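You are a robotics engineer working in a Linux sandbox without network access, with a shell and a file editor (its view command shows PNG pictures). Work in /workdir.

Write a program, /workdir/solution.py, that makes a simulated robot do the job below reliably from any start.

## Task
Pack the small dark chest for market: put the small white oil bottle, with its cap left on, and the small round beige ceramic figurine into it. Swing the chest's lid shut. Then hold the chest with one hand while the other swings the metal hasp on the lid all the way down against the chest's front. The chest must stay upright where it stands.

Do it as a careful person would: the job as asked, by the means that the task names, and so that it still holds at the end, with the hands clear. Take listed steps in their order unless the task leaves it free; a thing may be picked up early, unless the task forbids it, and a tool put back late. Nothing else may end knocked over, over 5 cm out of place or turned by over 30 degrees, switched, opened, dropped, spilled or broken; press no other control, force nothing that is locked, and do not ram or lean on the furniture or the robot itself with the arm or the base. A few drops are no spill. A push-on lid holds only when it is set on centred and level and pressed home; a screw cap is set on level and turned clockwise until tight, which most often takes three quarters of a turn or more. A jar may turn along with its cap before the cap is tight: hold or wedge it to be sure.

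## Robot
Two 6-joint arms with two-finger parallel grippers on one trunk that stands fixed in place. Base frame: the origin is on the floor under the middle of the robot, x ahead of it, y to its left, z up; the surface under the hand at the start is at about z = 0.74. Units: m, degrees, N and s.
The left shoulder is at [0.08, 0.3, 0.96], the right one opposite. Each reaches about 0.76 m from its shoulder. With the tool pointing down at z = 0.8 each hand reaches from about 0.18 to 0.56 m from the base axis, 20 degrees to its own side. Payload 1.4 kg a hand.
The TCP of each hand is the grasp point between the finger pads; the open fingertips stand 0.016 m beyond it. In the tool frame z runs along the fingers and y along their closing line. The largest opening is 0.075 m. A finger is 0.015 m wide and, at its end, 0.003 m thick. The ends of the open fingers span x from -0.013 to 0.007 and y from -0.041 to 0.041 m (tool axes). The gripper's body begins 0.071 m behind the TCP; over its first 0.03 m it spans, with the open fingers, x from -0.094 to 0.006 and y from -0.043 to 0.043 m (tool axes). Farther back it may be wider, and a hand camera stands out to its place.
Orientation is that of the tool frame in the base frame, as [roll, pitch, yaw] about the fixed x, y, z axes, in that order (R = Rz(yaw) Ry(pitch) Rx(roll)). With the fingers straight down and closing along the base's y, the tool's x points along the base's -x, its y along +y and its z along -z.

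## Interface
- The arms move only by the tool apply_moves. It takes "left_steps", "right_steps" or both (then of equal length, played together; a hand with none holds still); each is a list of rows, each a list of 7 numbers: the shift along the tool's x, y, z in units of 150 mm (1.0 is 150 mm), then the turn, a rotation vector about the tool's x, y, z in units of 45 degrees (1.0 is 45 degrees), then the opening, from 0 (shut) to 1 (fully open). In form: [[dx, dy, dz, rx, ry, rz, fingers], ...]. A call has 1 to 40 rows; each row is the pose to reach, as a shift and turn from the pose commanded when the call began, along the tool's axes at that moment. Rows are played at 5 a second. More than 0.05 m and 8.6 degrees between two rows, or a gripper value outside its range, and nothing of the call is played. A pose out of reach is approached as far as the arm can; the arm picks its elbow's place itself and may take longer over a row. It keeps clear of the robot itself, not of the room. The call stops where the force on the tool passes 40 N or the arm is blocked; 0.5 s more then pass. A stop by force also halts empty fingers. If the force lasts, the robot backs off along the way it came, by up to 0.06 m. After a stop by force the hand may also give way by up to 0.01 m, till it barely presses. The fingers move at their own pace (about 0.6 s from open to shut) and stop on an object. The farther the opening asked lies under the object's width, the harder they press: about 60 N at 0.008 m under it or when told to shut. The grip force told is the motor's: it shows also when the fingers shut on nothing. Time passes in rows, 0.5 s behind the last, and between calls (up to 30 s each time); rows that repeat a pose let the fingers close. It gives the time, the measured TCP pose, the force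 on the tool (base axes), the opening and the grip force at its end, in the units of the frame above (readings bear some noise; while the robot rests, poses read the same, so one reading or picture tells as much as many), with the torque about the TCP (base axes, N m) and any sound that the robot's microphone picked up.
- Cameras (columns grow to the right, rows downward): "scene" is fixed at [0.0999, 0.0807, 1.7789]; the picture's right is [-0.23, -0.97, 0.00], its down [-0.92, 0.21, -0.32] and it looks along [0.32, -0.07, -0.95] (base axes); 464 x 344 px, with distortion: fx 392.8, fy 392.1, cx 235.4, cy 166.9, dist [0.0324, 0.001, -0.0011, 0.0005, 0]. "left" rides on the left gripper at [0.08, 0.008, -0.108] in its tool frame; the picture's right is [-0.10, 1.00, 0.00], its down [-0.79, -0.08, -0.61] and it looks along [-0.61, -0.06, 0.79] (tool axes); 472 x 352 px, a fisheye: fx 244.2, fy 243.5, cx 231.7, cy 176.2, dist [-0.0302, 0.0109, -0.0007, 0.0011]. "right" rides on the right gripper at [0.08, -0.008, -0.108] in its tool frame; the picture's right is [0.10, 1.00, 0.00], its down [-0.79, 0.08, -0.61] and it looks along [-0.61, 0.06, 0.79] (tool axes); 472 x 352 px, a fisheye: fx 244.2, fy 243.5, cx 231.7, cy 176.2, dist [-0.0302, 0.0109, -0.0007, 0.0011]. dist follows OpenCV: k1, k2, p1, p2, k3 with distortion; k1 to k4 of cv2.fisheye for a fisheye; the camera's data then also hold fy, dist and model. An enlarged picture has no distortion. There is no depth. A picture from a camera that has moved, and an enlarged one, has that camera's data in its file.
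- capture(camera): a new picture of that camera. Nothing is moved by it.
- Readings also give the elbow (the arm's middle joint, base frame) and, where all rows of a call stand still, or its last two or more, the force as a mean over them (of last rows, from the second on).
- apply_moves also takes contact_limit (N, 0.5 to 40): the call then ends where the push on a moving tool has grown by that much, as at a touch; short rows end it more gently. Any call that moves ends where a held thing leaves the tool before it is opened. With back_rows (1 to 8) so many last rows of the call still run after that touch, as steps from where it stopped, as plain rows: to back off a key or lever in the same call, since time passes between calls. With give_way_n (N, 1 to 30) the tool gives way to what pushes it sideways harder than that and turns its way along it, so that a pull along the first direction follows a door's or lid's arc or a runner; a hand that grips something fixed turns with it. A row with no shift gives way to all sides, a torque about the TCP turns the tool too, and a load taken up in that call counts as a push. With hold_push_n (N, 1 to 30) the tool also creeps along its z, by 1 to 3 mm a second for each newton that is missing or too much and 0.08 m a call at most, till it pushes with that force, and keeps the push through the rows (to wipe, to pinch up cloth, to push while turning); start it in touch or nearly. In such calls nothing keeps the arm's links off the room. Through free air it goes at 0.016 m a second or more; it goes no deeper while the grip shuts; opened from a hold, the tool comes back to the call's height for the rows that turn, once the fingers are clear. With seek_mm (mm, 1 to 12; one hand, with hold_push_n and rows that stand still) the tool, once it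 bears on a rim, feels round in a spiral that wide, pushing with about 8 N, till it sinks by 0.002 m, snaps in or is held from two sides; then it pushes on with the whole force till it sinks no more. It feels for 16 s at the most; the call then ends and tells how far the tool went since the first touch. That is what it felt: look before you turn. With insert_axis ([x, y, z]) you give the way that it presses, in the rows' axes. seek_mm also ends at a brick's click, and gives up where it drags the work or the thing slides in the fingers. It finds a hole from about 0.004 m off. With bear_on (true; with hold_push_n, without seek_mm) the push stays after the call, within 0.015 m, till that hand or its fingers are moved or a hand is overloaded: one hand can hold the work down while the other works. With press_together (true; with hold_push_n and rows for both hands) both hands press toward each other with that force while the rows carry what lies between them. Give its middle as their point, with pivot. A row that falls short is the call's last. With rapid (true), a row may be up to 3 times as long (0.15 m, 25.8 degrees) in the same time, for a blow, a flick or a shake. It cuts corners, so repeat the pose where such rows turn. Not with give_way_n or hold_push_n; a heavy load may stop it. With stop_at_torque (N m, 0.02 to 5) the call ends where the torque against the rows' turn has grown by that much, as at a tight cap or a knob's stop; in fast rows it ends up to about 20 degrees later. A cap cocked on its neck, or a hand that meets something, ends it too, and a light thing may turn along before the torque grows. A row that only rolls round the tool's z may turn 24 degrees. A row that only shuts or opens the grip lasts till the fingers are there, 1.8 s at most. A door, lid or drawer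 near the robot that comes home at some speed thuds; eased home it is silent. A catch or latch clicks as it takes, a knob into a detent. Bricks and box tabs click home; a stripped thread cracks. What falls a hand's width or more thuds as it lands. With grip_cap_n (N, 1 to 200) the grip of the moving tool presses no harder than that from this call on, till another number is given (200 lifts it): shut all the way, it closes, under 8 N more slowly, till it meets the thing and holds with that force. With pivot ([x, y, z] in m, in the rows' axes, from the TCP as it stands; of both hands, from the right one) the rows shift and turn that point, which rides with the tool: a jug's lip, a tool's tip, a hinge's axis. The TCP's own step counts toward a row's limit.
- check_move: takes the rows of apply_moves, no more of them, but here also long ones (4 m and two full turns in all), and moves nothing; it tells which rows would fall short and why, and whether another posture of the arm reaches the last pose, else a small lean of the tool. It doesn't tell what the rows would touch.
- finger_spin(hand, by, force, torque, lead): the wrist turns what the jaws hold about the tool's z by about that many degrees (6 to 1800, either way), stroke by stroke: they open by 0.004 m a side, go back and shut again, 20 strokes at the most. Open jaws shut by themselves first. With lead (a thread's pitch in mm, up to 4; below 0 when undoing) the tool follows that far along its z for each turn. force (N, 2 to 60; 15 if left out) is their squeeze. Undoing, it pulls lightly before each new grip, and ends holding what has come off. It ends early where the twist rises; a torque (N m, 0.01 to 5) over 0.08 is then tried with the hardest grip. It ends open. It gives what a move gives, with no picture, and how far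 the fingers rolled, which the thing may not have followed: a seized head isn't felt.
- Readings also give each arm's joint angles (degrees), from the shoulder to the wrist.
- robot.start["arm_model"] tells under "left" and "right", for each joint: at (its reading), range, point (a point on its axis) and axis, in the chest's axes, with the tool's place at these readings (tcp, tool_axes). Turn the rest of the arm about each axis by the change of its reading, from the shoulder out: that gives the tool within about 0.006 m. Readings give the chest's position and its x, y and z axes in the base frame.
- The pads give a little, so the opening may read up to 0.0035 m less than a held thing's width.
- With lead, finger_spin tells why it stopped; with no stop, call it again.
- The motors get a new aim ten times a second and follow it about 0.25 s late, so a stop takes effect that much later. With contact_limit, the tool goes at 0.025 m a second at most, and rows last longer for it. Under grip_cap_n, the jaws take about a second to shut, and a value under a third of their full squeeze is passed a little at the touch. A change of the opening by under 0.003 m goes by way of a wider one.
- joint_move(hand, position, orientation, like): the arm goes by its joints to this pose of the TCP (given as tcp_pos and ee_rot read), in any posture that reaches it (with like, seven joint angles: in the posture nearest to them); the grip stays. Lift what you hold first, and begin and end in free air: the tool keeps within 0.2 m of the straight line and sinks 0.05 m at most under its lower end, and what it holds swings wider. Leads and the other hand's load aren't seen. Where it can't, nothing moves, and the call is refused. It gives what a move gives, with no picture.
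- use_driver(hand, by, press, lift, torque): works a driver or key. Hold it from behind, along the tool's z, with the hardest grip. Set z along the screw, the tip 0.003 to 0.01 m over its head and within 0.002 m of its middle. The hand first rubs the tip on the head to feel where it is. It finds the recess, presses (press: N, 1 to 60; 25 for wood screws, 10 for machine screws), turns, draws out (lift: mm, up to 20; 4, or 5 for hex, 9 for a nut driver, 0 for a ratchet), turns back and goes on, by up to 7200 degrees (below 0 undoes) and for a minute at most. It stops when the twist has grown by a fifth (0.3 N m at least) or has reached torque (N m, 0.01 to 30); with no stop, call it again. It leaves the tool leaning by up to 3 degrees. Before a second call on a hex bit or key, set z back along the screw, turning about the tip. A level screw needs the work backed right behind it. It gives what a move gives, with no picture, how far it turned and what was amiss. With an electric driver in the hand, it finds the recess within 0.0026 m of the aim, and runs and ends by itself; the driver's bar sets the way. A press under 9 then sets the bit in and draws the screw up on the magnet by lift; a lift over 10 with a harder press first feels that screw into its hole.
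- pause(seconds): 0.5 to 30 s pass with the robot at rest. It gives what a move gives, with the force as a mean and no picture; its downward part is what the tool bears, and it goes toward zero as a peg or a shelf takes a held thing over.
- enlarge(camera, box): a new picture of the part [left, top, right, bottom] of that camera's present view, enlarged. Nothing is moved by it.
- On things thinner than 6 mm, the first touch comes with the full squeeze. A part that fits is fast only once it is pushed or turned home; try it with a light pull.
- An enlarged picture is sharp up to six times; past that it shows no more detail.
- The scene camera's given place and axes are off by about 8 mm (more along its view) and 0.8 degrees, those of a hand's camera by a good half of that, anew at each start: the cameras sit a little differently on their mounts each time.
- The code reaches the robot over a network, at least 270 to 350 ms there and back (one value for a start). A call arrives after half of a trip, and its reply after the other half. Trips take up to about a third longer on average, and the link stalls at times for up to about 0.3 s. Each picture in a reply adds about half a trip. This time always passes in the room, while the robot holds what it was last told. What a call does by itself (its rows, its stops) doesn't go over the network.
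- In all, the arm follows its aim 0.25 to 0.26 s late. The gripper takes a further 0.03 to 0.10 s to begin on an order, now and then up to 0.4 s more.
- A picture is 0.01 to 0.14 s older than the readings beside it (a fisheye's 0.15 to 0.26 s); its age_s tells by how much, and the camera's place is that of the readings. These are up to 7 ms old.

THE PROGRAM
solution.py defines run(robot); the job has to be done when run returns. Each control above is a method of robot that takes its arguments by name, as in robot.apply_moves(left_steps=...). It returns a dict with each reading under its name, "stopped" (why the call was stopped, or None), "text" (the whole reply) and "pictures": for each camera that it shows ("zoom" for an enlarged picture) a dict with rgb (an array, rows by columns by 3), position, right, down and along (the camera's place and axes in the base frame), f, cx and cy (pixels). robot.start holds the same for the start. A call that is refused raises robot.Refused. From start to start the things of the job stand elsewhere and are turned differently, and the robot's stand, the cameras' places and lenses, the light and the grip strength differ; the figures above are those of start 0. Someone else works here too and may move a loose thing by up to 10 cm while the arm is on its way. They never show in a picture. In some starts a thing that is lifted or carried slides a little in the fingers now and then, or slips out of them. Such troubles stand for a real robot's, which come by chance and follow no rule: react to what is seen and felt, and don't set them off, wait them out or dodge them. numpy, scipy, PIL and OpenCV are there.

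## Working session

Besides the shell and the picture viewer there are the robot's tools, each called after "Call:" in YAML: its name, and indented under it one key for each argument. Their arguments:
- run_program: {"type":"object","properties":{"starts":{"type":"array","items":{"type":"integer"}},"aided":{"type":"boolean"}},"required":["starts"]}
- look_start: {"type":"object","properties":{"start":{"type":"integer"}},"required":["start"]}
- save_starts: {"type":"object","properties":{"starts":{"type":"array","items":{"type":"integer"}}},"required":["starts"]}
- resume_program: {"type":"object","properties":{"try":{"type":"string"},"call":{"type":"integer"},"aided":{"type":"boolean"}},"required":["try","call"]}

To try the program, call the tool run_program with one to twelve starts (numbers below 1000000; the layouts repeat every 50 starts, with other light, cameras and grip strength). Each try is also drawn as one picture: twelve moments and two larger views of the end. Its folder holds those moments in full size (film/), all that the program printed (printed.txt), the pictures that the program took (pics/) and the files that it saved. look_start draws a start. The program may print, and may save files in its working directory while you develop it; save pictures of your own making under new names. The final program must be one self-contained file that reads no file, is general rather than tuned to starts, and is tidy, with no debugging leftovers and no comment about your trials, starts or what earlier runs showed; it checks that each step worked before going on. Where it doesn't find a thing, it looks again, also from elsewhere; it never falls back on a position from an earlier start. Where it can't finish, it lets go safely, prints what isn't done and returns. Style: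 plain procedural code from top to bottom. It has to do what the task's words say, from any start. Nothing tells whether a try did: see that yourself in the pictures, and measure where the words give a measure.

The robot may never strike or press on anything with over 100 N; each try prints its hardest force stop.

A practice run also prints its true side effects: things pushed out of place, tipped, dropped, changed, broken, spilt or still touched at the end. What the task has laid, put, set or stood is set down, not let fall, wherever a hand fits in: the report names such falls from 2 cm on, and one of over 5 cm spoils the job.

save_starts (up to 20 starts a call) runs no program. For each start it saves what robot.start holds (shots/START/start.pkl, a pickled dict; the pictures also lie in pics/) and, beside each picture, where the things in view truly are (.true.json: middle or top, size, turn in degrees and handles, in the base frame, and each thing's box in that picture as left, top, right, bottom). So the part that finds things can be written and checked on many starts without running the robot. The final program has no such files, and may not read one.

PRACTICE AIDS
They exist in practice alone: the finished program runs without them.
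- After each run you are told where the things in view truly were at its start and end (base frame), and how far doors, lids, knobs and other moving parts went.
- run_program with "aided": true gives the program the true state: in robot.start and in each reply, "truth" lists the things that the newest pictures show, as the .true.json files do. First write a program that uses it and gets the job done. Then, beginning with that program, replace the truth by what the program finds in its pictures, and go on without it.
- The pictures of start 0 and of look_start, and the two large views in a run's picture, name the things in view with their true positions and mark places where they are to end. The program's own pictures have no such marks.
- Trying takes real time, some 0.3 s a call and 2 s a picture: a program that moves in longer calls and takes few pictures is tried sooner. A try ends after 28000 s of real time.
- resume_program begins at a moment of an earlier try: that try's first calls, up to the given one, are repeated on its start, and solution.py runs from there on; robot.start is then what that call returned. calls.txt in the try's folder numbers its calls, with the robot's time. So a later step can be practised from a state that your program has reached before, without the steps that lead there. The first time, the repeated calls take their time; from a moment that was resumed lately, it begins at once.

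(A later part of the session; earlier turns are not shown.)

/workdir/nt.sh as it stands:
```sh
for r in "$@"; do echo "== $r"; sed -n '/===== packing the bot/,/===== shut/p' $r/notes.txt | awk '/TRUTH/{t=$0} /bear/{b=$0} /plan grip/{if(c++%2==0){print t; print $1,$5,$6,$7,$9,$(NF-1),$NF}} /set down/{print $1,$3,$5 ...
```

Call:
run_program:
  starts: [552,561]
  aided: true

```text
start 552: the program ran to its end; ended at 1090 s after 548 calls; force stops 0; side effects: chest tipped; chest was pushed out of place; vial/cap was dropped, not set down; picture: runs/066_start552/film.png
truly, at the start (base frame, m): cream hen figurine middle [0.466, 0.138, 0.777], turned 156.0 degrees; small dark chest middle [0.405, -0.05, 0.807], turned -90.0 degrees; small oil bottle middle [0.371, -0.22, 0.781], turned -90.0 degrees; chest lid middle [0.489, -0.05, 0.922], turned to 100.0 degrees (shut 0.0, open 100.0); chest hasp middle [0.511, -0.05, 1.0], turned to 120.0 degrees (shut 0.0, open 120.0); lid middle [0.371, -0.22, 0.818], turned -90.0 degrees; marker pen middle [0.569, -0.32, 0.749], turned -82.0 degrees; wire bow middle [0.648, 0.25, 0.75], turned -90.0 degrees; front end fondant slice middle [0.41, 0.685, 0.784], turned -90.0 degrees; second fondant slice middle [0.45, 0.685, 0.784], turned -90.0 degrees; third fondant slice middle [0.49, 0.685, 0.784], turned -90.0 degrees; rear end fondant slice middle [0.53, 0.685, 0.784], turned -90.0 degrees; green plastic board middle [0.49, 0.685, 0.746], turned -90.0 degrees
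truly, at the end (base frame, m): cream hen figurine middle [0.636, 0.056, 0.762], turned 62.0 degrees; small dark chest middle [0.508, -0.052, 0.81], turned -91.0 degrees; chest lid middle [0.641, -0.053, 0.768], turned to 84.9 degrees (shut 0.0, open 100.0); chest hasp middle [0.72, -0.054, 0.787], turned to 120.0 degrees (shut 0.0, open 120.0); front end fondant slice middle [0.41, 0.685, 0.784], turned -90.0 degrees; second fondant slice middle [0.45, 0.685, 0.784], turned -90.0 degrees; third fondant slice middle [0.49, 0.685, 0.784], turned -90.0 degrees; green plastic board middle [0.49, 0.685, 0.746], turned -90.0 degrees; kitchen scale middle [0.44, -0.785, 0.749], turned -90.0 degrees; rear end fondant slice middle [0.53, 0.685, 0.784], turned -90.0 degrees
truly, parts that move: chest lid turns from 0 (shut) to 100 (open) degrees: 100 at the start, 57.7 to 100 on the way, 84.9 at the end; chest hasp turns from 0 (shut) to 120 (open) degrees: 120 at the start, 120 to 120 on the way, 120 at the end; kitchen scale tare button slides from 0 (shut) to 2 (open) mm: -0 at the start, -0 to -0 on the way, -0 at the end; taped carton front flap turns from 0 (shut) to 150 (open) degrees: -0 at the start, -0 to -0 on the way, -0 at the end
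packing the bottle: injected slip
packing the bottle: the bottle is not to be seen
packing the bottle: the bottle is not to be seen
packing the bottle: the bottle is not to be seen
packing the figurine: the figurine is no longer where it was seen
packing the figurine: injected slip
packing the figurine: a move ended early: stopped in row 8 (left hand): the held thing left the tool; the commanded pose is now the measured one
packing the figurine: the left hand does not get to where it is sent
packing the figurine: the chest is not to be seen
packing the figurine: the chest is not to be seen
packing the figurine: the chest is not to be seen
packing the figurine: the chest is not to be seen
packing the figurine: the chest is not to be seen
packing the figurine: the chest is not to be seen
Not done: packing the figurine, shutting the lid, swinging the hasp down

start 561: the program ran to its end; ended at 59 s after 38 calls; force stops 0; side effects: none; picture: runs/066_start561/film.png
truly, at the start (base frame, m): cream hen figurine middle [0.489, 0.253, 0.777], turned -82.0 degrees; small dark chest middle [0.432, 0.05, 0.807], turned -90.0 degrees; small oil bottle middle [0.398, -0.12, 0.781], turned -90.0 degrees; chest lid middle [0.516, 0.05, 0.922], turned to 100.0 degrees (shut 0.0, open 100.0); chest hasp middle [0.538, 0.05, 1.0], turned to 120.0 degrees (shut 0.0, open 120.0); lid middle [0.398, -0.12, 0.818], turned -90.0 degrees; wire bow middle [0.648, 0.35, 0.75], turned -90.0 degrees; marker pen middle [0.596, -0.22, 0.749], turned -82.0 degrees; kitchen scale middle [0.44, -0.685, 0.749], turned -90.0 degrees; top wax paper sheet middle [0.714, -0.543, 0.741]; middle wax paper sheet middle [0.713, -0.545, 0.741]; bottom wax paper sheet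 middle [0.712, -0.547, 0.74]
truly, at the end (base frame, m): cream hen figurine middle [0.489, 0.253, 0.777], turned -82.0 degrees; small dark chest middle [0.432, 0.05, 0.807], turned -90.0 degrees; small oil bottle middle [0.397, -0.092, 0.755], turned -111.0 degrees; chest lid middle [0.516, 0.05, 0.922], turned to 100.0 degrees (shut 0.0, open 100.0); chest hasp middle [0.538, 0.05, 1.0], turned to 120.0 degrees (shut 0.0, open 120.0); lid middle [0.363, -0.079, 0.755], turned -111.0 degrees; marker pen middle [0.596, -0.22, 0.749], turned -82.0 degrees; kitchen scale middle [0.44, -0.685, 0.749], turned -90.0 degrees
truly, parts that move: chest lid turns from 0 (shut) to 100 (open) degrees: 100 at the start, 100 to 100 on the way, 100 at the end; chest hasp turns from 0 (shut) to 120 (open) degrees: 120 at the start, 120 to 120 on the way, 120 at the end; kitchen scale tare button slides from 0 (shut) to 2 (open) mm: -0 at the start, -0 to -0 on the way, -0 at the end
packing the bottle: injected slip
packing the bottle: a move ended early: the left hand does not reach that far
packing the bottle: a move ended early: the left hand does not reach that far
packing the bottle: a move ended early: the left hand does not reach that far
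packing the bottle: a move ended early: the left hand does not reach that far
packing the bottle: a move ended early: the left hand does not reach that far
packing the bottle: a move ended early: the left hand does not reach that far
packing the bottle: a move ended early: the left hand does not reach that far
packing the bottle: a move ended early: the left hand does not reach that far
packing the bottle: a move ended early: the left hand does not reach that far
letting go: a move ended early: the left hand does not reach that far
letting go: a move ended early: the left hand does not reach that far
Not done: packing the bottle, packing the figurine, shutting the lid, swinging the hasp down
```

```bash
cd /workdir && bash nt.sh runs/066*
```

```text
== runs/066_start552
11 bottle left 0.078, 0.0152 -58.2 35
27 SOUND heard: thud, thud, thud
28 SOUND left hand out of reach, approached as far as the arm can: row 3 (row 3: the arm would meet the other arm; short by 0.004 
103 !!!!! packing the bottle the bottle is not to be seen
175 !!!!! packing the bottle the bottle is not to be seen
249 !!!!! packing the bottle the bottle is not to be seen
29 TRUTH bottle [-1667.0 -1438.0 -725.0] tilt 90
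281 figurine left 0.058, 0.0357 -20.6 35
286 !!!!! packing the figurine the figurine is no longer where it was seen
285 TRUTH fig [132.0 169.0 37.0] tilt 0
293 figurine left 0.058, 0.0357 -19.5 35
306 TRUTH fig [145.0 104.0 37.0] tilt 0
334 figurine left 0.058, 0.047 -85.1 50
352 STOP stopped in row 8 (left hand): the held thing left the tool; the commanded pose is now the measured one
352 !!!!! packing the figurine a move ended early: stopped in row 8 (left hand): the held thing left the tool; the commanded pose 
352 TRUTH fig [225.0 106.0 22.0] tilt 103
359 figurine left 0.017, 0.208 -0.293 38
369 !!!!! packing the figurine the left hand does not get to where it is sent
399 !!!!! packing the figurine the chest is not to be seen
428 !!!!! packing the figurine the chest is not to be seen
457 !!!!! packing the figurine the chest is not to be seen
486 !!!!! packing the figurine the chest is not to be seen
515 !!!!! packing the figurine the chest is not to be seen
544 !!!!! packing the figurine the chest is not to be seen
370 TRUTH chest [514.0 -52.1 740.0] yaw -1.0 tilt 77 bottle [-1744.7 -1466.6 -725.0] tilt 90 fig [120.1 110.2 22.0] tilt 103 lid 8
== runs/066_start561
11 bottle left 0.078, 0.0114 -51.3 30
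28 SOUND left hand out of reach, approached as far as the arm can: row 2 (row 2: the arm would meet the robot's body; short by 0.0
28 !!!!! packing the bottle a move ended early: the left hand does not reach that far
29 SOUND left hand out of reach, approached as far as the arm can: row 1 (row 1: the arm would meet the robot's body; short by 0.0
29 !!!!! packing the bottle a move ended early: the left hand does not reach that far
30 SOUND left hand out of reach, approached as far as the arm can: row 1 (row 1: the arm would meet the robot's body; short by 0.0
30 !!!!! packing the bottle a move ended early: the left hand does not reach that far
31 SOUND left hand out of reach, approached as far as the arm can: row 1 (row 1: the arm would meet the robot's body; short by 0.0
31 !!!!! packing the bottle a move ended early: the left hand does not reach that far
32 SOUND left hand out of reach, approached as far as the arm can: row 1 (row 1: the arm would meet the robot's body; short by 0.0
32 !!!!! packing the bottle a move ended early: the left hand does not reach that far
33 SOUND left hand out of reach, approached as far as the arm can: row 1 (row 1: the arm would meet the robot's body; short by 0.0
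33 !!!!! packing the bottle a move ended early: the left hand does not reach that far
34 SOUND left hand out of reach, approached as far as the arm can: row 1 (row 1: the arm would meet the robot's body; short by 0.0
34 !!!!! packing the bottle a move ended early: the left hand does not reach that far
35 SOUND left hand out of reach, approached as far as the arm can: row 1 (row 1: the arm would meet the robot's body; short by 0.0
35 !!!!! packing the bottle a move ended early: the left hand does not reach that far
36 SOUND left hand out of reach, approached as far as the arm can: row 1 (row 1: the arm would meet the robot's body; short by 0.0
36 !!!!! packing the bottle a move ended early: the left hand does not reach that far
37 SOUND left hand out of reach, approached as far as the arm can: row 1 (row 1: the arm would meet the robot's body; short by 0.0
38 SOUND left hand out of reach, approached as far as the arm can: row 1 (row 1: the arm would meet the robot's body; short by 0.0
27 TRUTH bottle [-41.0 -142.0 15.0] tilt 90
```

```bash
cd /workdir && ls && ls dev && wc -l dev/*.py && cat build.py
```

```text
bad.pkl
body.pkl
build.py
cams.py
chk.py
dev
dev_029
dev_037
dev_042
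dev_051
dev_052
dev_054
dev_057
dev_058
e1.py
e10.py
e11.py
e2.py
e3.py
e4.py
e5.py
e6.py
e7.py
e8.py
e9.py
ed.py
final_058.py
g1.py
g2.py
g3.py
g4.py
g5.py
g6.py
lg.py
m.png
mkinj.py
mkinj2.py
mkres2.py
mkresume.py
mont.py
notes.txt
nt.sh
old_sol.py
pics
rows.py
runs
shots
sm.py
sm.sh
solution.py
start0
t1.py
t10.py
t11.py
t12.py
t13.py
t14.py
t15.py
t16.py
t17.py
t18.py
t19.py
t2.py
t20.py
t21.py
t22.py
t23.py
t24.py
t25.py
t26.py
t27.py
t28.py
t29.py
t3.py
t30.py
t31.py
t32.py
t33.py
t34.py
t4.py
t40.py
t41.py
t42.py
t43.py
t44.py
t45.py
t46.py
t47.py
t48.py
t49.py
t5.py
t50.py
t51.py
t52.py
t53.py
t54.py
t55.py
t56.py
t57.py
t58.py
t59.py
t6.py
t60.py
t61.py
t7.py
t70.py
t71.py
t72.py
t73.py
t74.py
t8.py
t9.py
tab.py
thing_views.pkl
v1.py
base.py
inject.py
old_p1.py
old_p2.py
p1_geometry.py
p2_vision.py
p3_arms.py
p4_look.py
p5_plan.py
p6_job.py
tail.py
x1.py
x2.py
x3.py
x4.py
x5.py
x6.py
    80 dev/base.py
    15 dev/inject.py
    98 dev/old_p1.py
   186 dev/old_p2.py
   169 dev/p1_geometry.py
   285 dev/p2_vision.py
   198 dev/p3_arms.py
   316 dev/p4_look.py
   250 dev/p5_plan.py
   281 dev/p6_job.py
    66 dev/tail.py
    36 dev/x1.py
    21 dev/x2.py
    23 dev/x3.py
    30 dev/x4.py
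    29 dev/x5.py
    30 dev/x6.py
  2113 total
import glob,sys
src=''.join(open(f).read() for f in sorted(glob.glob('/workdir/dev/p[0-9]_*.py')))
if sys.argv[1:]==['final']: src=''.join(l for l in src.splitlines(True) if not l.rstrip().endswith('# DEV'))
else: src+=open('/workdir/dev/tail.py').read()
compile(src,'solution.py','exec'); open('/workdir/solution.py','w').write(src); print(len(src.splitlines()),'lines')
```

```bash
cd /workdir && python3 lg.py runs/066_start552 355 372; ls runs/066_start552 runs/066_start552/film
```

```text
360 left 31 t 669.2 [201.8 104.3 132.4]   -3/ 41 F [-5.3, 2.6, 0.3] o 0.075 [-29.  55.  40.  45.  19. -18.]
363 left 5 t 674.6 [202.3  98.2  69.3]   -1/ 39 F [-8.4, 5.0, 0.3] o 0.075 [-29.  63.  39.  41.  19. -18.]
364 left 3 t 676.0 [198.5  96.8  63.5]   -1/ 38 F [-2.4, 2.5, 1.0] o 0.075 [-29.  63.  39.  42.  19. -18.]
366 left 4 t 678.3 [211.4  91.9  64.1]   -4/ 42 F [1.7, -1.0, 9.9] o 0.0749 [-29.  63.  41.  36.  19. -18.]
367 left 8 t 680.8 [211.5  90.7  64.2]   -4/ 42 F [-1.4, 0.2, 11.2] o 0.0749 [-29.  63.  42.  34.  19. -18.]
368 left 8 t 683.2 [211.8  91.2  64.2]   -4/ 42 F [2.9, -2.5, 10.7] o 0.0749 [-29.  63.  42.  34.  19. -18.]
369 left 8 t 685.7 [211.5  91.4  64. ]   -4/ 42 F [-2.4, 2.6, 10.7] o 0.075 [-29.  62.  43.  33.  19. -18.]
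370 left 37 t 694.0 [-196.1  564.9  218.6]   44/ 20 F [-1.3, -3.1, -1.5] o 0.075 [ 52. -15. 108.  65.  -2.  12.]
runs/066_start552:
calls.txt
film
film.png
log.pkl
notes.txt
pics
printed.txt
sights.pkl
solution.py
v003.jpg
v005.jpg
v007.jpg
v008.jpg
v010.jpg
v013.jpg
v014.jpg
v016.jpg
v018.jpg
v025.jpg
v032.jpg
v034.jpg
v035.jpg
v036.jpg
v037.jpg
v038.jpg
v039.jpg
v040.jpg
v041.jpg
v043.jpg
v045.jpg
v046.jpg
v047.jpg
v048.jpg
v051.jpg
v053.jpg
v054.jpg
v055.jpg
v056.jpg
v057.jpg
v060.jpg
v062.jpg
v063.jpg
v064.jpg
v065.jpg
v066.jpg
v067.jpg
v068.jpg
v069.jpg
v072.jpg
v074.jpg
v075.jpg
v076.jpg
v077.jpg
v078.jpg
v079.jpg
v080.jpg
v081.jpg
v084.jpg
v086.jpg
v087.jpg
v088.jpg
v089.jpg
v090.jpg
v091.jpg
v092.jpg
v093.jpg
v096.jpg
v098.jpg
v099.jpg
v100.jpg
v101.jpg
v102.jpg
v106.jpg
v108.jpg
v109.jpg
v110.jpg
v111.jpg
v112.jpg
v113.jpg
v114.jpg
v115.jpg
v117.jpg
v119.jpg
v120.jpg
v121.jpg
v122.jpg
v125.jpg
v127.jpg
v128.jpg
v129.jpg
v130.jpg
v133.jpg
v135.jpg
v136.jpg
v137.jpg
v138.jpg
v139.jpg
v140.jpg
v141.jpg
v142.jpg
v145.jpg
v147.jpg
v148.jpg
v149.jpg
v150.jpg
v151.jpg
v152.jpg
v153.jpg
v154.jpg
v157.jpg
v159.jpg
v160.jpg
v161.jpg
v162.jpg
v163.jpg
v164.jpg
v165.jpg
v168.jpg
v170.jpg
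v171.jpg
v172.jpg
v173.jpg
v174.jpg
v178.jpg
v180.jpg
v181.jpg
v182.jpg
v183.jpg
v184.jpg
v185.jpg
v186.jpg
v187.jpg
v189.jpg
v191.jpg
v192.jpg
v193.jpg
v194.jpg
v197.jpg
v199.jpg
v200.jpg
v201.jpg
v202.jpg
v203.jpg
v206.jpg
v208.jpg
v209.jpg
v210.jpg
v211.jpg
v212.jpg
v213.jpg
v214.jpg
v215.jpg
v218.jpg
v220.jpg
v221.jpg
v222.jpg
v223.jpg
v224.jpg
v225.jpg
v226.jpg
v227.jpg
v230.jpg
v232.jpg
v233.jpg
v234.jpg
v235.jpg
v236.jpg
v237.jpg
v238.jpg
v239.jpg
v242.jpg
v244.jpg
v245.jpg
v246.jpg
v247.jpg
v248.jpg
v252.jpg
v254.jpg
v255.jpg
v256.jpg
v257.jpg
v258.jpg
v259.jpg
v260.jpg
v261.jpg
v263.jpg
v265.jpg
v266.jpg
v267.jpg
v268.jpg
v271.jpg
v273.jpg
v274.jpg
v275.jpg
v276.jpg
v278.jpg
v280.jpg
v283.jpg
v284.jpg
v286.jpg
v290.jpg
v292.jpg
v295.jpg
v296.jpg
v298.jpg
v300.jpg
v304.jpg
v310.jpg
v312.jpg
v313.jpg
v314.jpg
v316.jpg
v318.jpg
v319.jpg
v322.jpg
v324.jpg
v325.jpg
v326.jpg
v327.jpg
v330.jpg
v332.jpg
v336.jpg
v337.jpg
v341.jpg
v344.jpg
v351.jpg
v356.jpg
v358.jpg
v361.jpg
v362.jpg
v365.jpg
v373.jpg
v375.jpg
v377.jpg
v378.jpg
v380.jpg
v383.jpg
v384.jpg
v386.jpg
v389.jpg
v390.jpg
v392.jpg
v395.jpg
v396.jpg
v398.jpg
v402.jpg
v404.jpg
v406.jpg
v407.jpg
v409.jpg
v412.jpg
v413.jpg
v415.jpg
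v418.jpg
v419.jpg
v421.jpg
v424.jpg
v425.jpg
v427.jpg
v431.jpg
v433.jpg
v435.jpg
v436.jpg
v438.jpg
v441.jpg
v442.jpg
v444.jpg
v447.jpg
v448.jpg
v450.jpg
v453.jpg
v454.jpg
v456.jpg
v460.jpg
v462.jpg
v464.jpg
v465.jpg
v467.jpg
v470.jpg
v471.jpg
v473.jpg
v476.jpg
v477.jpg
v479.jpg
v482.jpg
v483.jpg
v485.jpg
v489.jpg
v491.jpg
v493.jpg
v494.jpg
v496.jpg
v499.jpg
v500.jpg
v502.jpg
v505.jpg
v506.jpg
v508.jpg
v511.jpg
v512.jpg
v514.jpg
v518.jpg
v520.jpg
v522.jpg
v523.jpg
v525.jpg
v528.jpg
v529.jpg
v531.jpg
v534.jpg
v535.jpg
v537.jpg
v540.jpg
v541.jpg
v543.jpg

runs/066_start552/film:
00_0s.png
01_35s.png
02_97s.png
03_162s.png
04_252s.png
05_380s.png
06_537s.png
07_642s.png
08_697s.png
09_828s.png
10_959s.png
11_1090s.png
```

```bash
cd /workdir && cat dev/p1_geometry.py dev/p3_arms.py
```

```text
"""Pack the oil bottle and the figurine into the chest, ease the lid shut, hold the chest and swing the hasp down.

Lengths are in metres and angles in degrees. A pose is a pair (position, rotation matrix).
The chest's frame has its origin under the middle of the box, x towards its back, y to its left and z up.
"""
import re
from contextlib import suppress
from functools import partial
from itertools import product
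from types import SimpleNamespace

import cv2
import numpy as np
from scipy.spatial.transform import Rotation

SIDE = {"left": 1, "right": -1}
TABLE = 0.74
FULL_OPENING = 0.075
ATTEMPTS = 10
UP = np.array([0.0, 0.0, 1.0])
AHEAD = np.array([0.48, 0.0, TABLE]), np.eye(3)  # The middle of what both arms reach: the search for the chest begins there.

# An arm: its links, the limits of its six joints, and how far each joint trails its command through friction.
ARM_BASE, SHOULDER, LINKS = np.array([0.06, 0.3, 0.9602]), 0.02, np.array([0.2639, 0.2523, 0.0741])
WRIST_IN_TOOL = np.array([-0.044, 0.0, -0.166])
LOWEST, HIGHEST = np.array([-145, -48, 12, -72, -86, -116]), np.array([145, 115, 159, 100, 86, 116])
TRAIL = np.array([0.17, 0.5, 0.48, 0.38, 0.32, 0.27])

# Room to keep: the elbow stays bent, the hand's camera clear of the robot's body and the hand clear of its own shoulder.
LEAST_BEND, BODY_FRONT, BODY_TOP, SHOULDER_ROOM = 22, 0.2, 0.89, 0.23
CAMERA_IN_TOOL = np.array([0.08, 0.0, -0.108])

# Paces, as the way that a hand goes in one row.
FAST, CARRY, SLOW, CREEP = 0.03, 0.018, 0.006, 0.001

# A hand: where the pads take a thing, the fingertip's leading corner, and how much wider than a thing the fingers open.
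PADS, TIP = np.array([-0.003, 0.0, 0.005]), np.array([-0.004, 0.0, 0.016])
CLEARANCE, RELEASE, GRIP_FORCE = 0.026, 0.007, 30
HOLD_OPENING, HOLD_FORCE = 0.06, 10
DRAW_OUT = 0.1  # How far from its grip a hand begins to close in on a thing, and how far it draws one out from under the lid.

# Looking: how near the chest a hand's camera still shows it whole, and the share and number of a thing's outline points
# that must be found where it is half hidden, where it is expected, and anywhere else.
NEAREST_VIEW = 0.045
GLIMPSED, LIKELY, SURE = (0.48, 18), (0.48, 28), (0.55, 28)

# The chest: half depth, half width, height of the rim, and the lid's section as (from the hinge, above its underside).
DEPTH, WIDTH, RIM, WALL, FLOOR = 0.05, 0.07, 0.135, 0.007, 0.007
HINGE, LID_OPEN = np.array([0.0515, 0.0, 0.1357]), 100.0
LID_ANGLES = np.arange(100.0, 54, -5)
LID_SECTION = [(0.0, 0.0), (0.003, 0.019), (0.0097, 0.031), (0.021, 0.039), (0.035, 0.0438), (0.05, 0.045),
               (0.065, 0.0438), (0.079, 0.039), (0.0903, 0.031), (0.097, 0.019), (0.1, 0.0)]
HASP_OPEN, HASP_DOWN, HASP_LENGTH, HASP_LIP, HASP_HALF_WIDTH = 120.0, 4.0, 0.048, 0.012, 0.011

# The two things are round: each is two convex parts, given as rings of (radius, height).
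# Each is gripped round its top or, failing that, round its belly, and goes into its own part of the chest.
BOTTLE = SimpleNamespace(name="bottle", height=0.086, lying=(90,), most_lean=12, spot=np.array([0.016, -0.039]),
                         top=SimpleNamespace(height=0.078, width=0.024), belly=SimpleNamespace(height=0.025, width=0.03),
                         warmth=-30, shade=2.0, mark=(0.014, 0.078), creases=[(0.0115, 0.0655, -1), (0.0118, 0.0855, 1)],
                         rings=[[(0.0137, 0.0), (0.015, 0.002), (0.015, 0.0513), (0.0076, 0.0655)],
                                [(0.0115, 0.0655), (0.012, 0.07), (0.012, 0.085), (0.011, 0.086)]])
FIGURINE = SimpleNamespace(name="figurine", height=0.075, lying=(102, 112), most_lean=20, spot=np.array([0.006, 0.012]),
                           top=SimpleNamespace(height=0.058, width=0.027), belly=SimpleNamespace(height=0.017, width=0.055),
                           warmth=14, shade=0.7, mark=(0.026, 0.025), creases=[],
                           rings=[[(0.022, 0.0), (0.0275, 0.015), (0.0235, 0.0338), (0.0093, 0.0472)],
                                  [(0.0093, 0.0472), (0.0138, 0.0584), (0.0041, 0.075)]])


# ---------------------------------------------------------------- geometry

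def turn(vector):
    """Rotation matrix of a rotation vector in degrees."""
    return Rotation.from_rotvec(np.array(vector, float), degrees=True).as_matrix()


def turn_of(matrix):
    return Rotation.from_matrix(matrix).as_rotvec(degrees=True)


def yaw(angle):
    return turn([0, 0, angle])


def heading_of(vector):
    return np.degrees(np.arctan2(vector[1], vector[0]))


def unit(vectors):
    return vectors / (np.linalg.norm(vectors, axis=-1, keepdims=True) + 1e-12)


def aim(heading, tilt, roll=0.0):
    """Tool axes with the fingers raised by tilt from straight down towards the heading."""
    return yaw(heading) @ turn([0, -tilt, 0]) @ np.diag([-1.0, 1.0, -1.0]) @ yaw(roll)


def out_of(frame, points):
    """Points given in a frame, in the axes that the frame itself is given in."""
    return np.asarray(points, float) @ frame[1].T + frame[0]


def into(frame, points):
    return (np.asarray(points, float) - frame[0]) @ frame[1]


def chain(frame, pose):
    return out_of(frame, pose[0]), frame[1] @ pose[1]


def seen_from(frame, pose):
    return into(frame, pose[0]), frame[1].T @ pose[1]


def shifted(pose, shift):
    return pose[0] + shift, pose[1]


def turned(pose, vector, pivot):
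    swing = turn(vector)
    return pivot + swing @ (pose[0] - pivot), swing @ pose[1]


def levelled(pose):
    """The pose, stood level on the table."""
    return np.array([*pose[0][:2], TABLE]), yaw(heading_of(pose[1][:, 0]))


def apart(first, second):
    """Distance and angle between two poses."""
    return np.linalg.norm(second[0] - first[0]), np.linalg.norm(turn_of(first[1].T @ second[1]))


def turn_between(first, second):
    """The shortest turn that takes one direction to another."""
    axis = np.cross(first, second)
    return unit(axis) * np.degrees(np.arctan2(np.linalg.norm(axis), np.dot(first, second)))


def lid_frame(angle):
    """The lid in the chest's frame: x towards its hinge, z out of its dome."""
    return turned((np.array([DEPTH, 0.0, RIM + 0.001]), np.eye(3)), [0, angle, 0], HINGE)


def hasp_frame(lid, angle):
    """The hasp in the chest's frame: it hangs along -z from its pivot, and its lip stands out along -x."""
    return out_of(lid_frame(lid), [-2 * DEPTH - 0.004, 0, 0.009]), turn([0, lid + angle, 0])


def finger_section(z):
    """Where a finger's slanted edge lies along the tool's x, and how thick the finger is, at this place along its z."""
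    edge = np.interp(z, [-0.052, -0.048, -0.042, -0.03, -0.012, 0.016], [-0.094, -0.075, -0.062, -0.047, -0.031, -0.007])
    return edge, np.interp(z, [-0.052, -0.012, 0.016], [0.024, 0.008, 0.003])


def finger_points(opening, side, step=0.004):
    """Points on the surface of one finger, in the tool's frame."""
    points = []
    for z in np.arange(0.016, -0.0761, -step):
        edge, thickness = finger_section(z)
        points += [(x, side * (opening / 2 + thickness), z) for x in np.linspace(edge, 0.006, 6)]
        points += [(x, side * opening / 2, z) for x in (edge, 0.006)]
    return np.array(points)


def palm_points():
    """Points on the gripper's body and the wrist, in the tool's frame."""
    plate = [(x, y, z) for x in np.linspace(-0.094, 0.006, 6) for y in np.linspace(-0.043, 0.043, 5) for z in (-0.071, -0.095)]
    motor = [(-0.044 + 0.032 * np.cos(a), 0.032 * np.sin(a), z) for a in np.radians(range(0, 360, 45)) for z in (-0.12, -0.15, -0.18)]
    return np.array(plate + motor)


# ---------------------------------------------------------------- the arms

class Setback(Exception):
    """A step did not work out; the text says what was seen or felt."""


def joints_for(hand, pose):
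    """Swing, shoulder, elbow bend, wrist pitch, wrist yaw and roll for a pose; out of reach, the elbow is straight."""
    wrist = out_of(pose, WRIST_IN_TOOL) - ARM_BASE * [1, SIDE[hand], 1]
    axes = yaw(-heading_of(wrist)) @ pose[1]
    pitch, sideways = np.degrees([np.arctan2(axes[0, 2], axes[2, 2]) % (2 * np.pi), np.arcsin(np.clip(axes[1, 2], -1, 1))])
    out = np.hypot(*wrist[:2]) - SHOULDER - LINKS[2] * np.sin(np.radians(pitch))
    up = wrist[2] - LINKS[2] * np.cos(np.radians(pitch))
    bend = np.arccos(np.clip((out ** 2 + up ** 2 - LINKS[0] ** 2 - LINKS[1] ** 2) / (2 * LINKS[0] * LINKS[1]), -1, 1))
    shoulder, bend = np.degrees([np.arctan2(out, up) - np.arctan2(LINKS[1] * np.sin(bend), LINKS[0] + LINKS[1] * np.cos(bend)), bend])
    roll = heading_of(turn([sideways, 0, 0]) @ turn([0, -pitch, 0]) @ axes[:, 0])
    return np.array([heading_of(wrist), shoulder, bend, pitch - shoulder - bend, sideways, roll])


def pose_for(hand, joints):
    pitches = np.cumsum(joints[1:4])
    reach = [SHOULDER + np.sin(np.radians(pitches)) @ LINKS, 0, np.cos(np.radians(pitches)) @ LINKS]
    axes = yaw(joints[0]) @ turn([0, pitches[2], 0]) @ turn([-joints[4], 0, 0]) @ yaw(joints[5])
    return ARM_BASE * [1, SIDE[hand], 1] + yaw(joints[0]) @ reach - axes @ WRIST_IN_TOOL, axes


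def wrist_points(hand, pose):
    """Points on the motor that stands out from the wrist when the tool is at this pose."""
    motor = [(-out, 0.032 * np.cos(a), 0.032 * np.sin(a)) for out in np.linspace(0.035, 0.095, 5) for a in np.radians(range(0, 360, 20))]
    return out_of(pose, WRIST_IN_TOOL + motor @ yaw(joints_for(hand, pose)[5]))


def read_pose(reading, hand):
    return np.array(reading[hand + "_tcp_pos"], float), Rotation.from_euler("xyz", reading[hand + "_ee_rot"], degrees=True).as_matrix()


def true_pose(rig, hand):
    """The hand's reading, corrected by how far off its camera last found it."""
    (position, axes), (shift, swing) = read_pose(rig.reading, hand), rig.drift[hand]
    return position + shift, axes @ swing


def as_read(rig, hand, pose):
    """What the hand will read when it truly is at this pose."""
    shift, swing = rig.drift[hand]
    return pose[0] - shift, pose[1] @ swing.T


def strain(rig, hand, pose):
    """A cost that grows as a pose stretches the arm or brings a joint near its limit or the hand's camera near the robot's body."""
    pose = as_read(rig, hand, pose)
    joints, camera = joints_for(hand, pose), out_of(pose, CAMERA_IN_TOOL)
    body = 500 * max(camera[0] - BODY_FRONT, camera[2] - BODY_TOP)
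    room = np.array([*np.minimum(joints - LOWEST, HIGHEST - joints), joints[2] - LEAST_BEND, body])
    return 0.08 * np.exp(-room / 6).sum() + (room.min() < 0)


def shortfall(rig, hand, pose):
    """How far from a pose the limits of the joints leave the hand."""
    pose = as_read(rig, hand, pose)
    return apart(pose, pose_for(hand, np.clip(joints_for(hand, pose), LOWEST, HIGHEST)))[0]


def within_reach(rig, hand, pose, pivot=(0, 0, 0)):
    """The pose, with the fingers raised or lowered about a point of the tool as far as the arm needs to reach it."""
    leans, axis = range(-60, 51, 3), unit(np.cross(pose[0] - ARM_BASE * [1, SIDE[hand], 1], UP))
    poses = [turned(pose, lean * axis, out_of(pose, pivot)) for lean in leans]
    return poses[np.argmin([strain(rig, hand, leaning) + 0.002 * abs(lean) for lean, leaning in zip(leans, poses)])]


def in_steps(paths, step, angle):
    """Paths of equal length, cut alike into steps no longer than given, without their first poses."""
    steps = {hand: [] for hand in paths}
    for legs in zip(*(zip(path, path[1:]) for path in paths.values())):
        count = max(1, int(np.ceil(max(max(np.divide(apart(*leg), (step, angle))) for leg in legs))))
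        for hand, (start, end) in zip(paths, legs):
            swing = turn_of(start[1].T @ end[1])
            steps[hand] += [(start[0] + part * (end[0] - start[0]), start[1] @ turn(part * swing))
                            for part in np.arange(1, count + 1) / count]
    return steps


def against_friction(rig, hand, poses):
    """Commands for these poses, with each joint led ahead by what it trails in the direction in which it turns."""
    joints = joints_for(hand, read_pose(rig.reading, hand))
    lead = np.clip(joints_for(hand, rig.command[hand]) - joints, -TRAIL - 1, TRAIL + 1)
    commands = [rig.command[hand]]
    for pose in poses:
        before, joints = joints, np.clip(joints_for(hand, as_read(rig, hand, pose)), LOWEST, HIGHEST)
        lead = np.clip(lead + 3 * (joints - before), np.minimum(lead, -TRAIL), np.maximum(lead, TRAIL))
        commands.append(pose_for(hand, joints + lead))
    return commands


def play(rig, commands, **options):
    """Send commands, one per row; a move that is stopped or falls short is a setback."""
    for hand, poses in commands.items():
        steps = [seen_from(rig.command[hand], pose) for pose in poses]
        rows = [[*shift / 0.15, *turn_of(axes) / 45, rig.opening[hand] / FULL_OPENING] for shift, axes in steps]
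        options[hand + "_steps"] = np.array(rows).tolist()
    rig.reading = rig.robot.apply_moves(**options)
    trouble = rig.reading["stopped"]
    for hand, poses in commands.items():
        rig.command[hand], reached = poses[-1], read_pose(rig.reading, hand)
        short = re.search(hand + r" hand out of reach.*\(row (\d+):.*short by ([\d.]+) m", rig.reading["text"])
        if short and float(short[2]) < 0.002 and apart(poses[int(short[1]) - 1], poses[-1])[0] < 0.002:
            rig.command[hand] = poses[-1][0], reached[1]  # The arm has given up only the turn, and still aims at the place.
        elif f"{hand} hand out of reach" in rig.reading["text"] and apart(reached, poses[-1])[0] > 0.012:
            trouble = trouble or f"the {hand} hand does not reach that far"
    if re.search("heard:.*crash", rig.reading["text"]):
        rig.broken, rig.load, trouble = True, None, "something was heard to break"
    if trouble:
        rig.command.update({hand: read_pose(rig.reading, hand) for hand in commands})
        if "left the tool" in trouble:
            rig.load = None
        raise Setback(f"a move ended early: {trouble}")


def move(rig, paths, step=FAST):
    """Move one hand or both along straight legs, by about step in each row; where the arm needs it, the fingers lean."""
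    poses = in_steps({hand: [true_pose(rig, hand)] + path for hand, path in paths.items()}, step, 220 * step)
    for hand in paths:
        poses[hand] = [pose if shortfall(rig, hand, pose) < 0.006 else within_reach(rig, hand, pose) for pose in poses[hand]]
    commands = in_steps({hand: against_friction(rig, hand, poses[hand]) for hand in paths}, 0.048, 8.4)
    for first in range(0, len(next(iter(commands.values()))), 38):
        play(rig, {hand: part + part[-1:] for hand in paths for part in [commands[hand][first:first + 38]]})


def go(rig, hand, path, step=FAST, tolerance=0.004):
    """Move one hand, then make up for what it is still short of the last pose."""
    move(rig, {hand: path}, step)
    for _ in range(3):
        distance, angle = apart(true_pose(rig, hand), path[-1])
        if distance < tolerance and angle < 600 * tolerance:
            break
        move(rig, {hand: path[-1:]}, SLOW)
    note('go', hand, (true_pose(rig, hand)[0] - path[-1][0]) * 1000, apart(true_pose(rig, hand), path[-1])[1], _)  # DEV
    if apart(true_pose(rig, hand), path[-1])[0] > 0.012:
        raise Setback(f"the {hand} hand does not get to where it is sent")


def bear_on(rig, hand, pose, direction, depths, give):
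    """Move on from a pose step by step, until something is felt to hold the hand back by give."""
    for depth in depths:
        move(rig, {hand: [shifted(pose, depth * direction)]}, SLOW)
        note('bear', hand, depth * 1000, (true_pose(rig, hand)[0] - pose[0] - depth * direction) * 1000, np.array(rig.reading[hand + "_wrist_force"]))  # DEV
        if depth - (true_pose(rig, hand)[0] - pose[0]) @ direction > give:
            return True
    return False


def set_fingers(rig, hand, opening, **options):
    rig.opening[hand] = min(opening, FULL_OPENING)
    play(rig, {hand: [rig.command[hand]] * 6}, **options)
    return rig.reading[hand + "_opening"]


def off_shoulder(hand, pose):
    """The pose, moved outwards where it comes too near the arm's own shoulder."""
    away = (pose[0] - ARM_BASE * [1, SIDE[hand], 1]) * [1, 1, 0]
    return shifted(pose, unit(away) * max(SHOULDER_ROOM - np.linalg.norm(away), 0))


def route(rig, hand, goal, height):
    """A way to the goal that rises to this height and, where it comes near the chest, keeps in front of the open lid."""
    start, chest = true_pose(rig, hand), rig.chest or AHEAD
    ends = np.maximum(into(chest, [start[0], goal[0]]), [-9, -9, height])
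    in_front = np.clip(ends, [-9, -0.17, 0], [-0.03, 0.17, 9])
    needed = (ends[:, 0] > -0.03) & (np.ptp(in_front[:, 1]) > 0.03)
    points = out_of(chest, [ends[0], *in_front[needed], ends[1]])
    parts = np.append(0, np.cumsum(np.linalg.norm(np.diff(points, axis=0), axis=1) + 1e-6))
    way = [(point, start[1] @ turn(part / parts[-1] * turn_of(start[1].T @ goal[1]))) for point, part in zip(points, parts)]
    way = way[:1] + in_steps({hand: way}, 0.06, 20)[hand]
    if max(abs(joints_for(hand, pose)[5]) for pose in way) > HIGHEST[5] + 20:  # The shortest turn would wind the wrist past its stop.
        joints = np.linspace(joints_for(hand, start), joints_for(hand, goal), len(way))
        way = [(pose[0], pose_for(hand, row)[1]) for pose, row in zip(way, joints)]
    return [within_reach(rig, hand, off_shoulder(hand, pose)) for pose in way] + [goal]


def rest_pose(hand):
    """Out of the scene camera's view, high over the table."""
    return np.array([0.22, 0.52 * SIDE[hand], TABLE + 0.22]), aim(45 * SIDE[hand], 20)


def rest(rig, hand):
    if apart(true_pose(rig, hand), rest_pose(hand))[0] > 0.05:
        move(rig, {hand: route(rig, hand, rest_pose(hand), 0.22)})


def start_afresh(rig, hand):
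    """Command the hand, in free air, to where it is, so that later rows count from a known pose."""
    here = rig.reading
    with suppress(rig.robot.Refused):
        rig.reading = rig.robot.joint_move(hand=hand, position=list(here[hand + "_tcp_pos"]), orientation=list(here[hand + "_ee_rot"]),
                                           like=list(here[hand + "_joint angles"]))
        rig.command[hand] = read_pose(here, hand)
```

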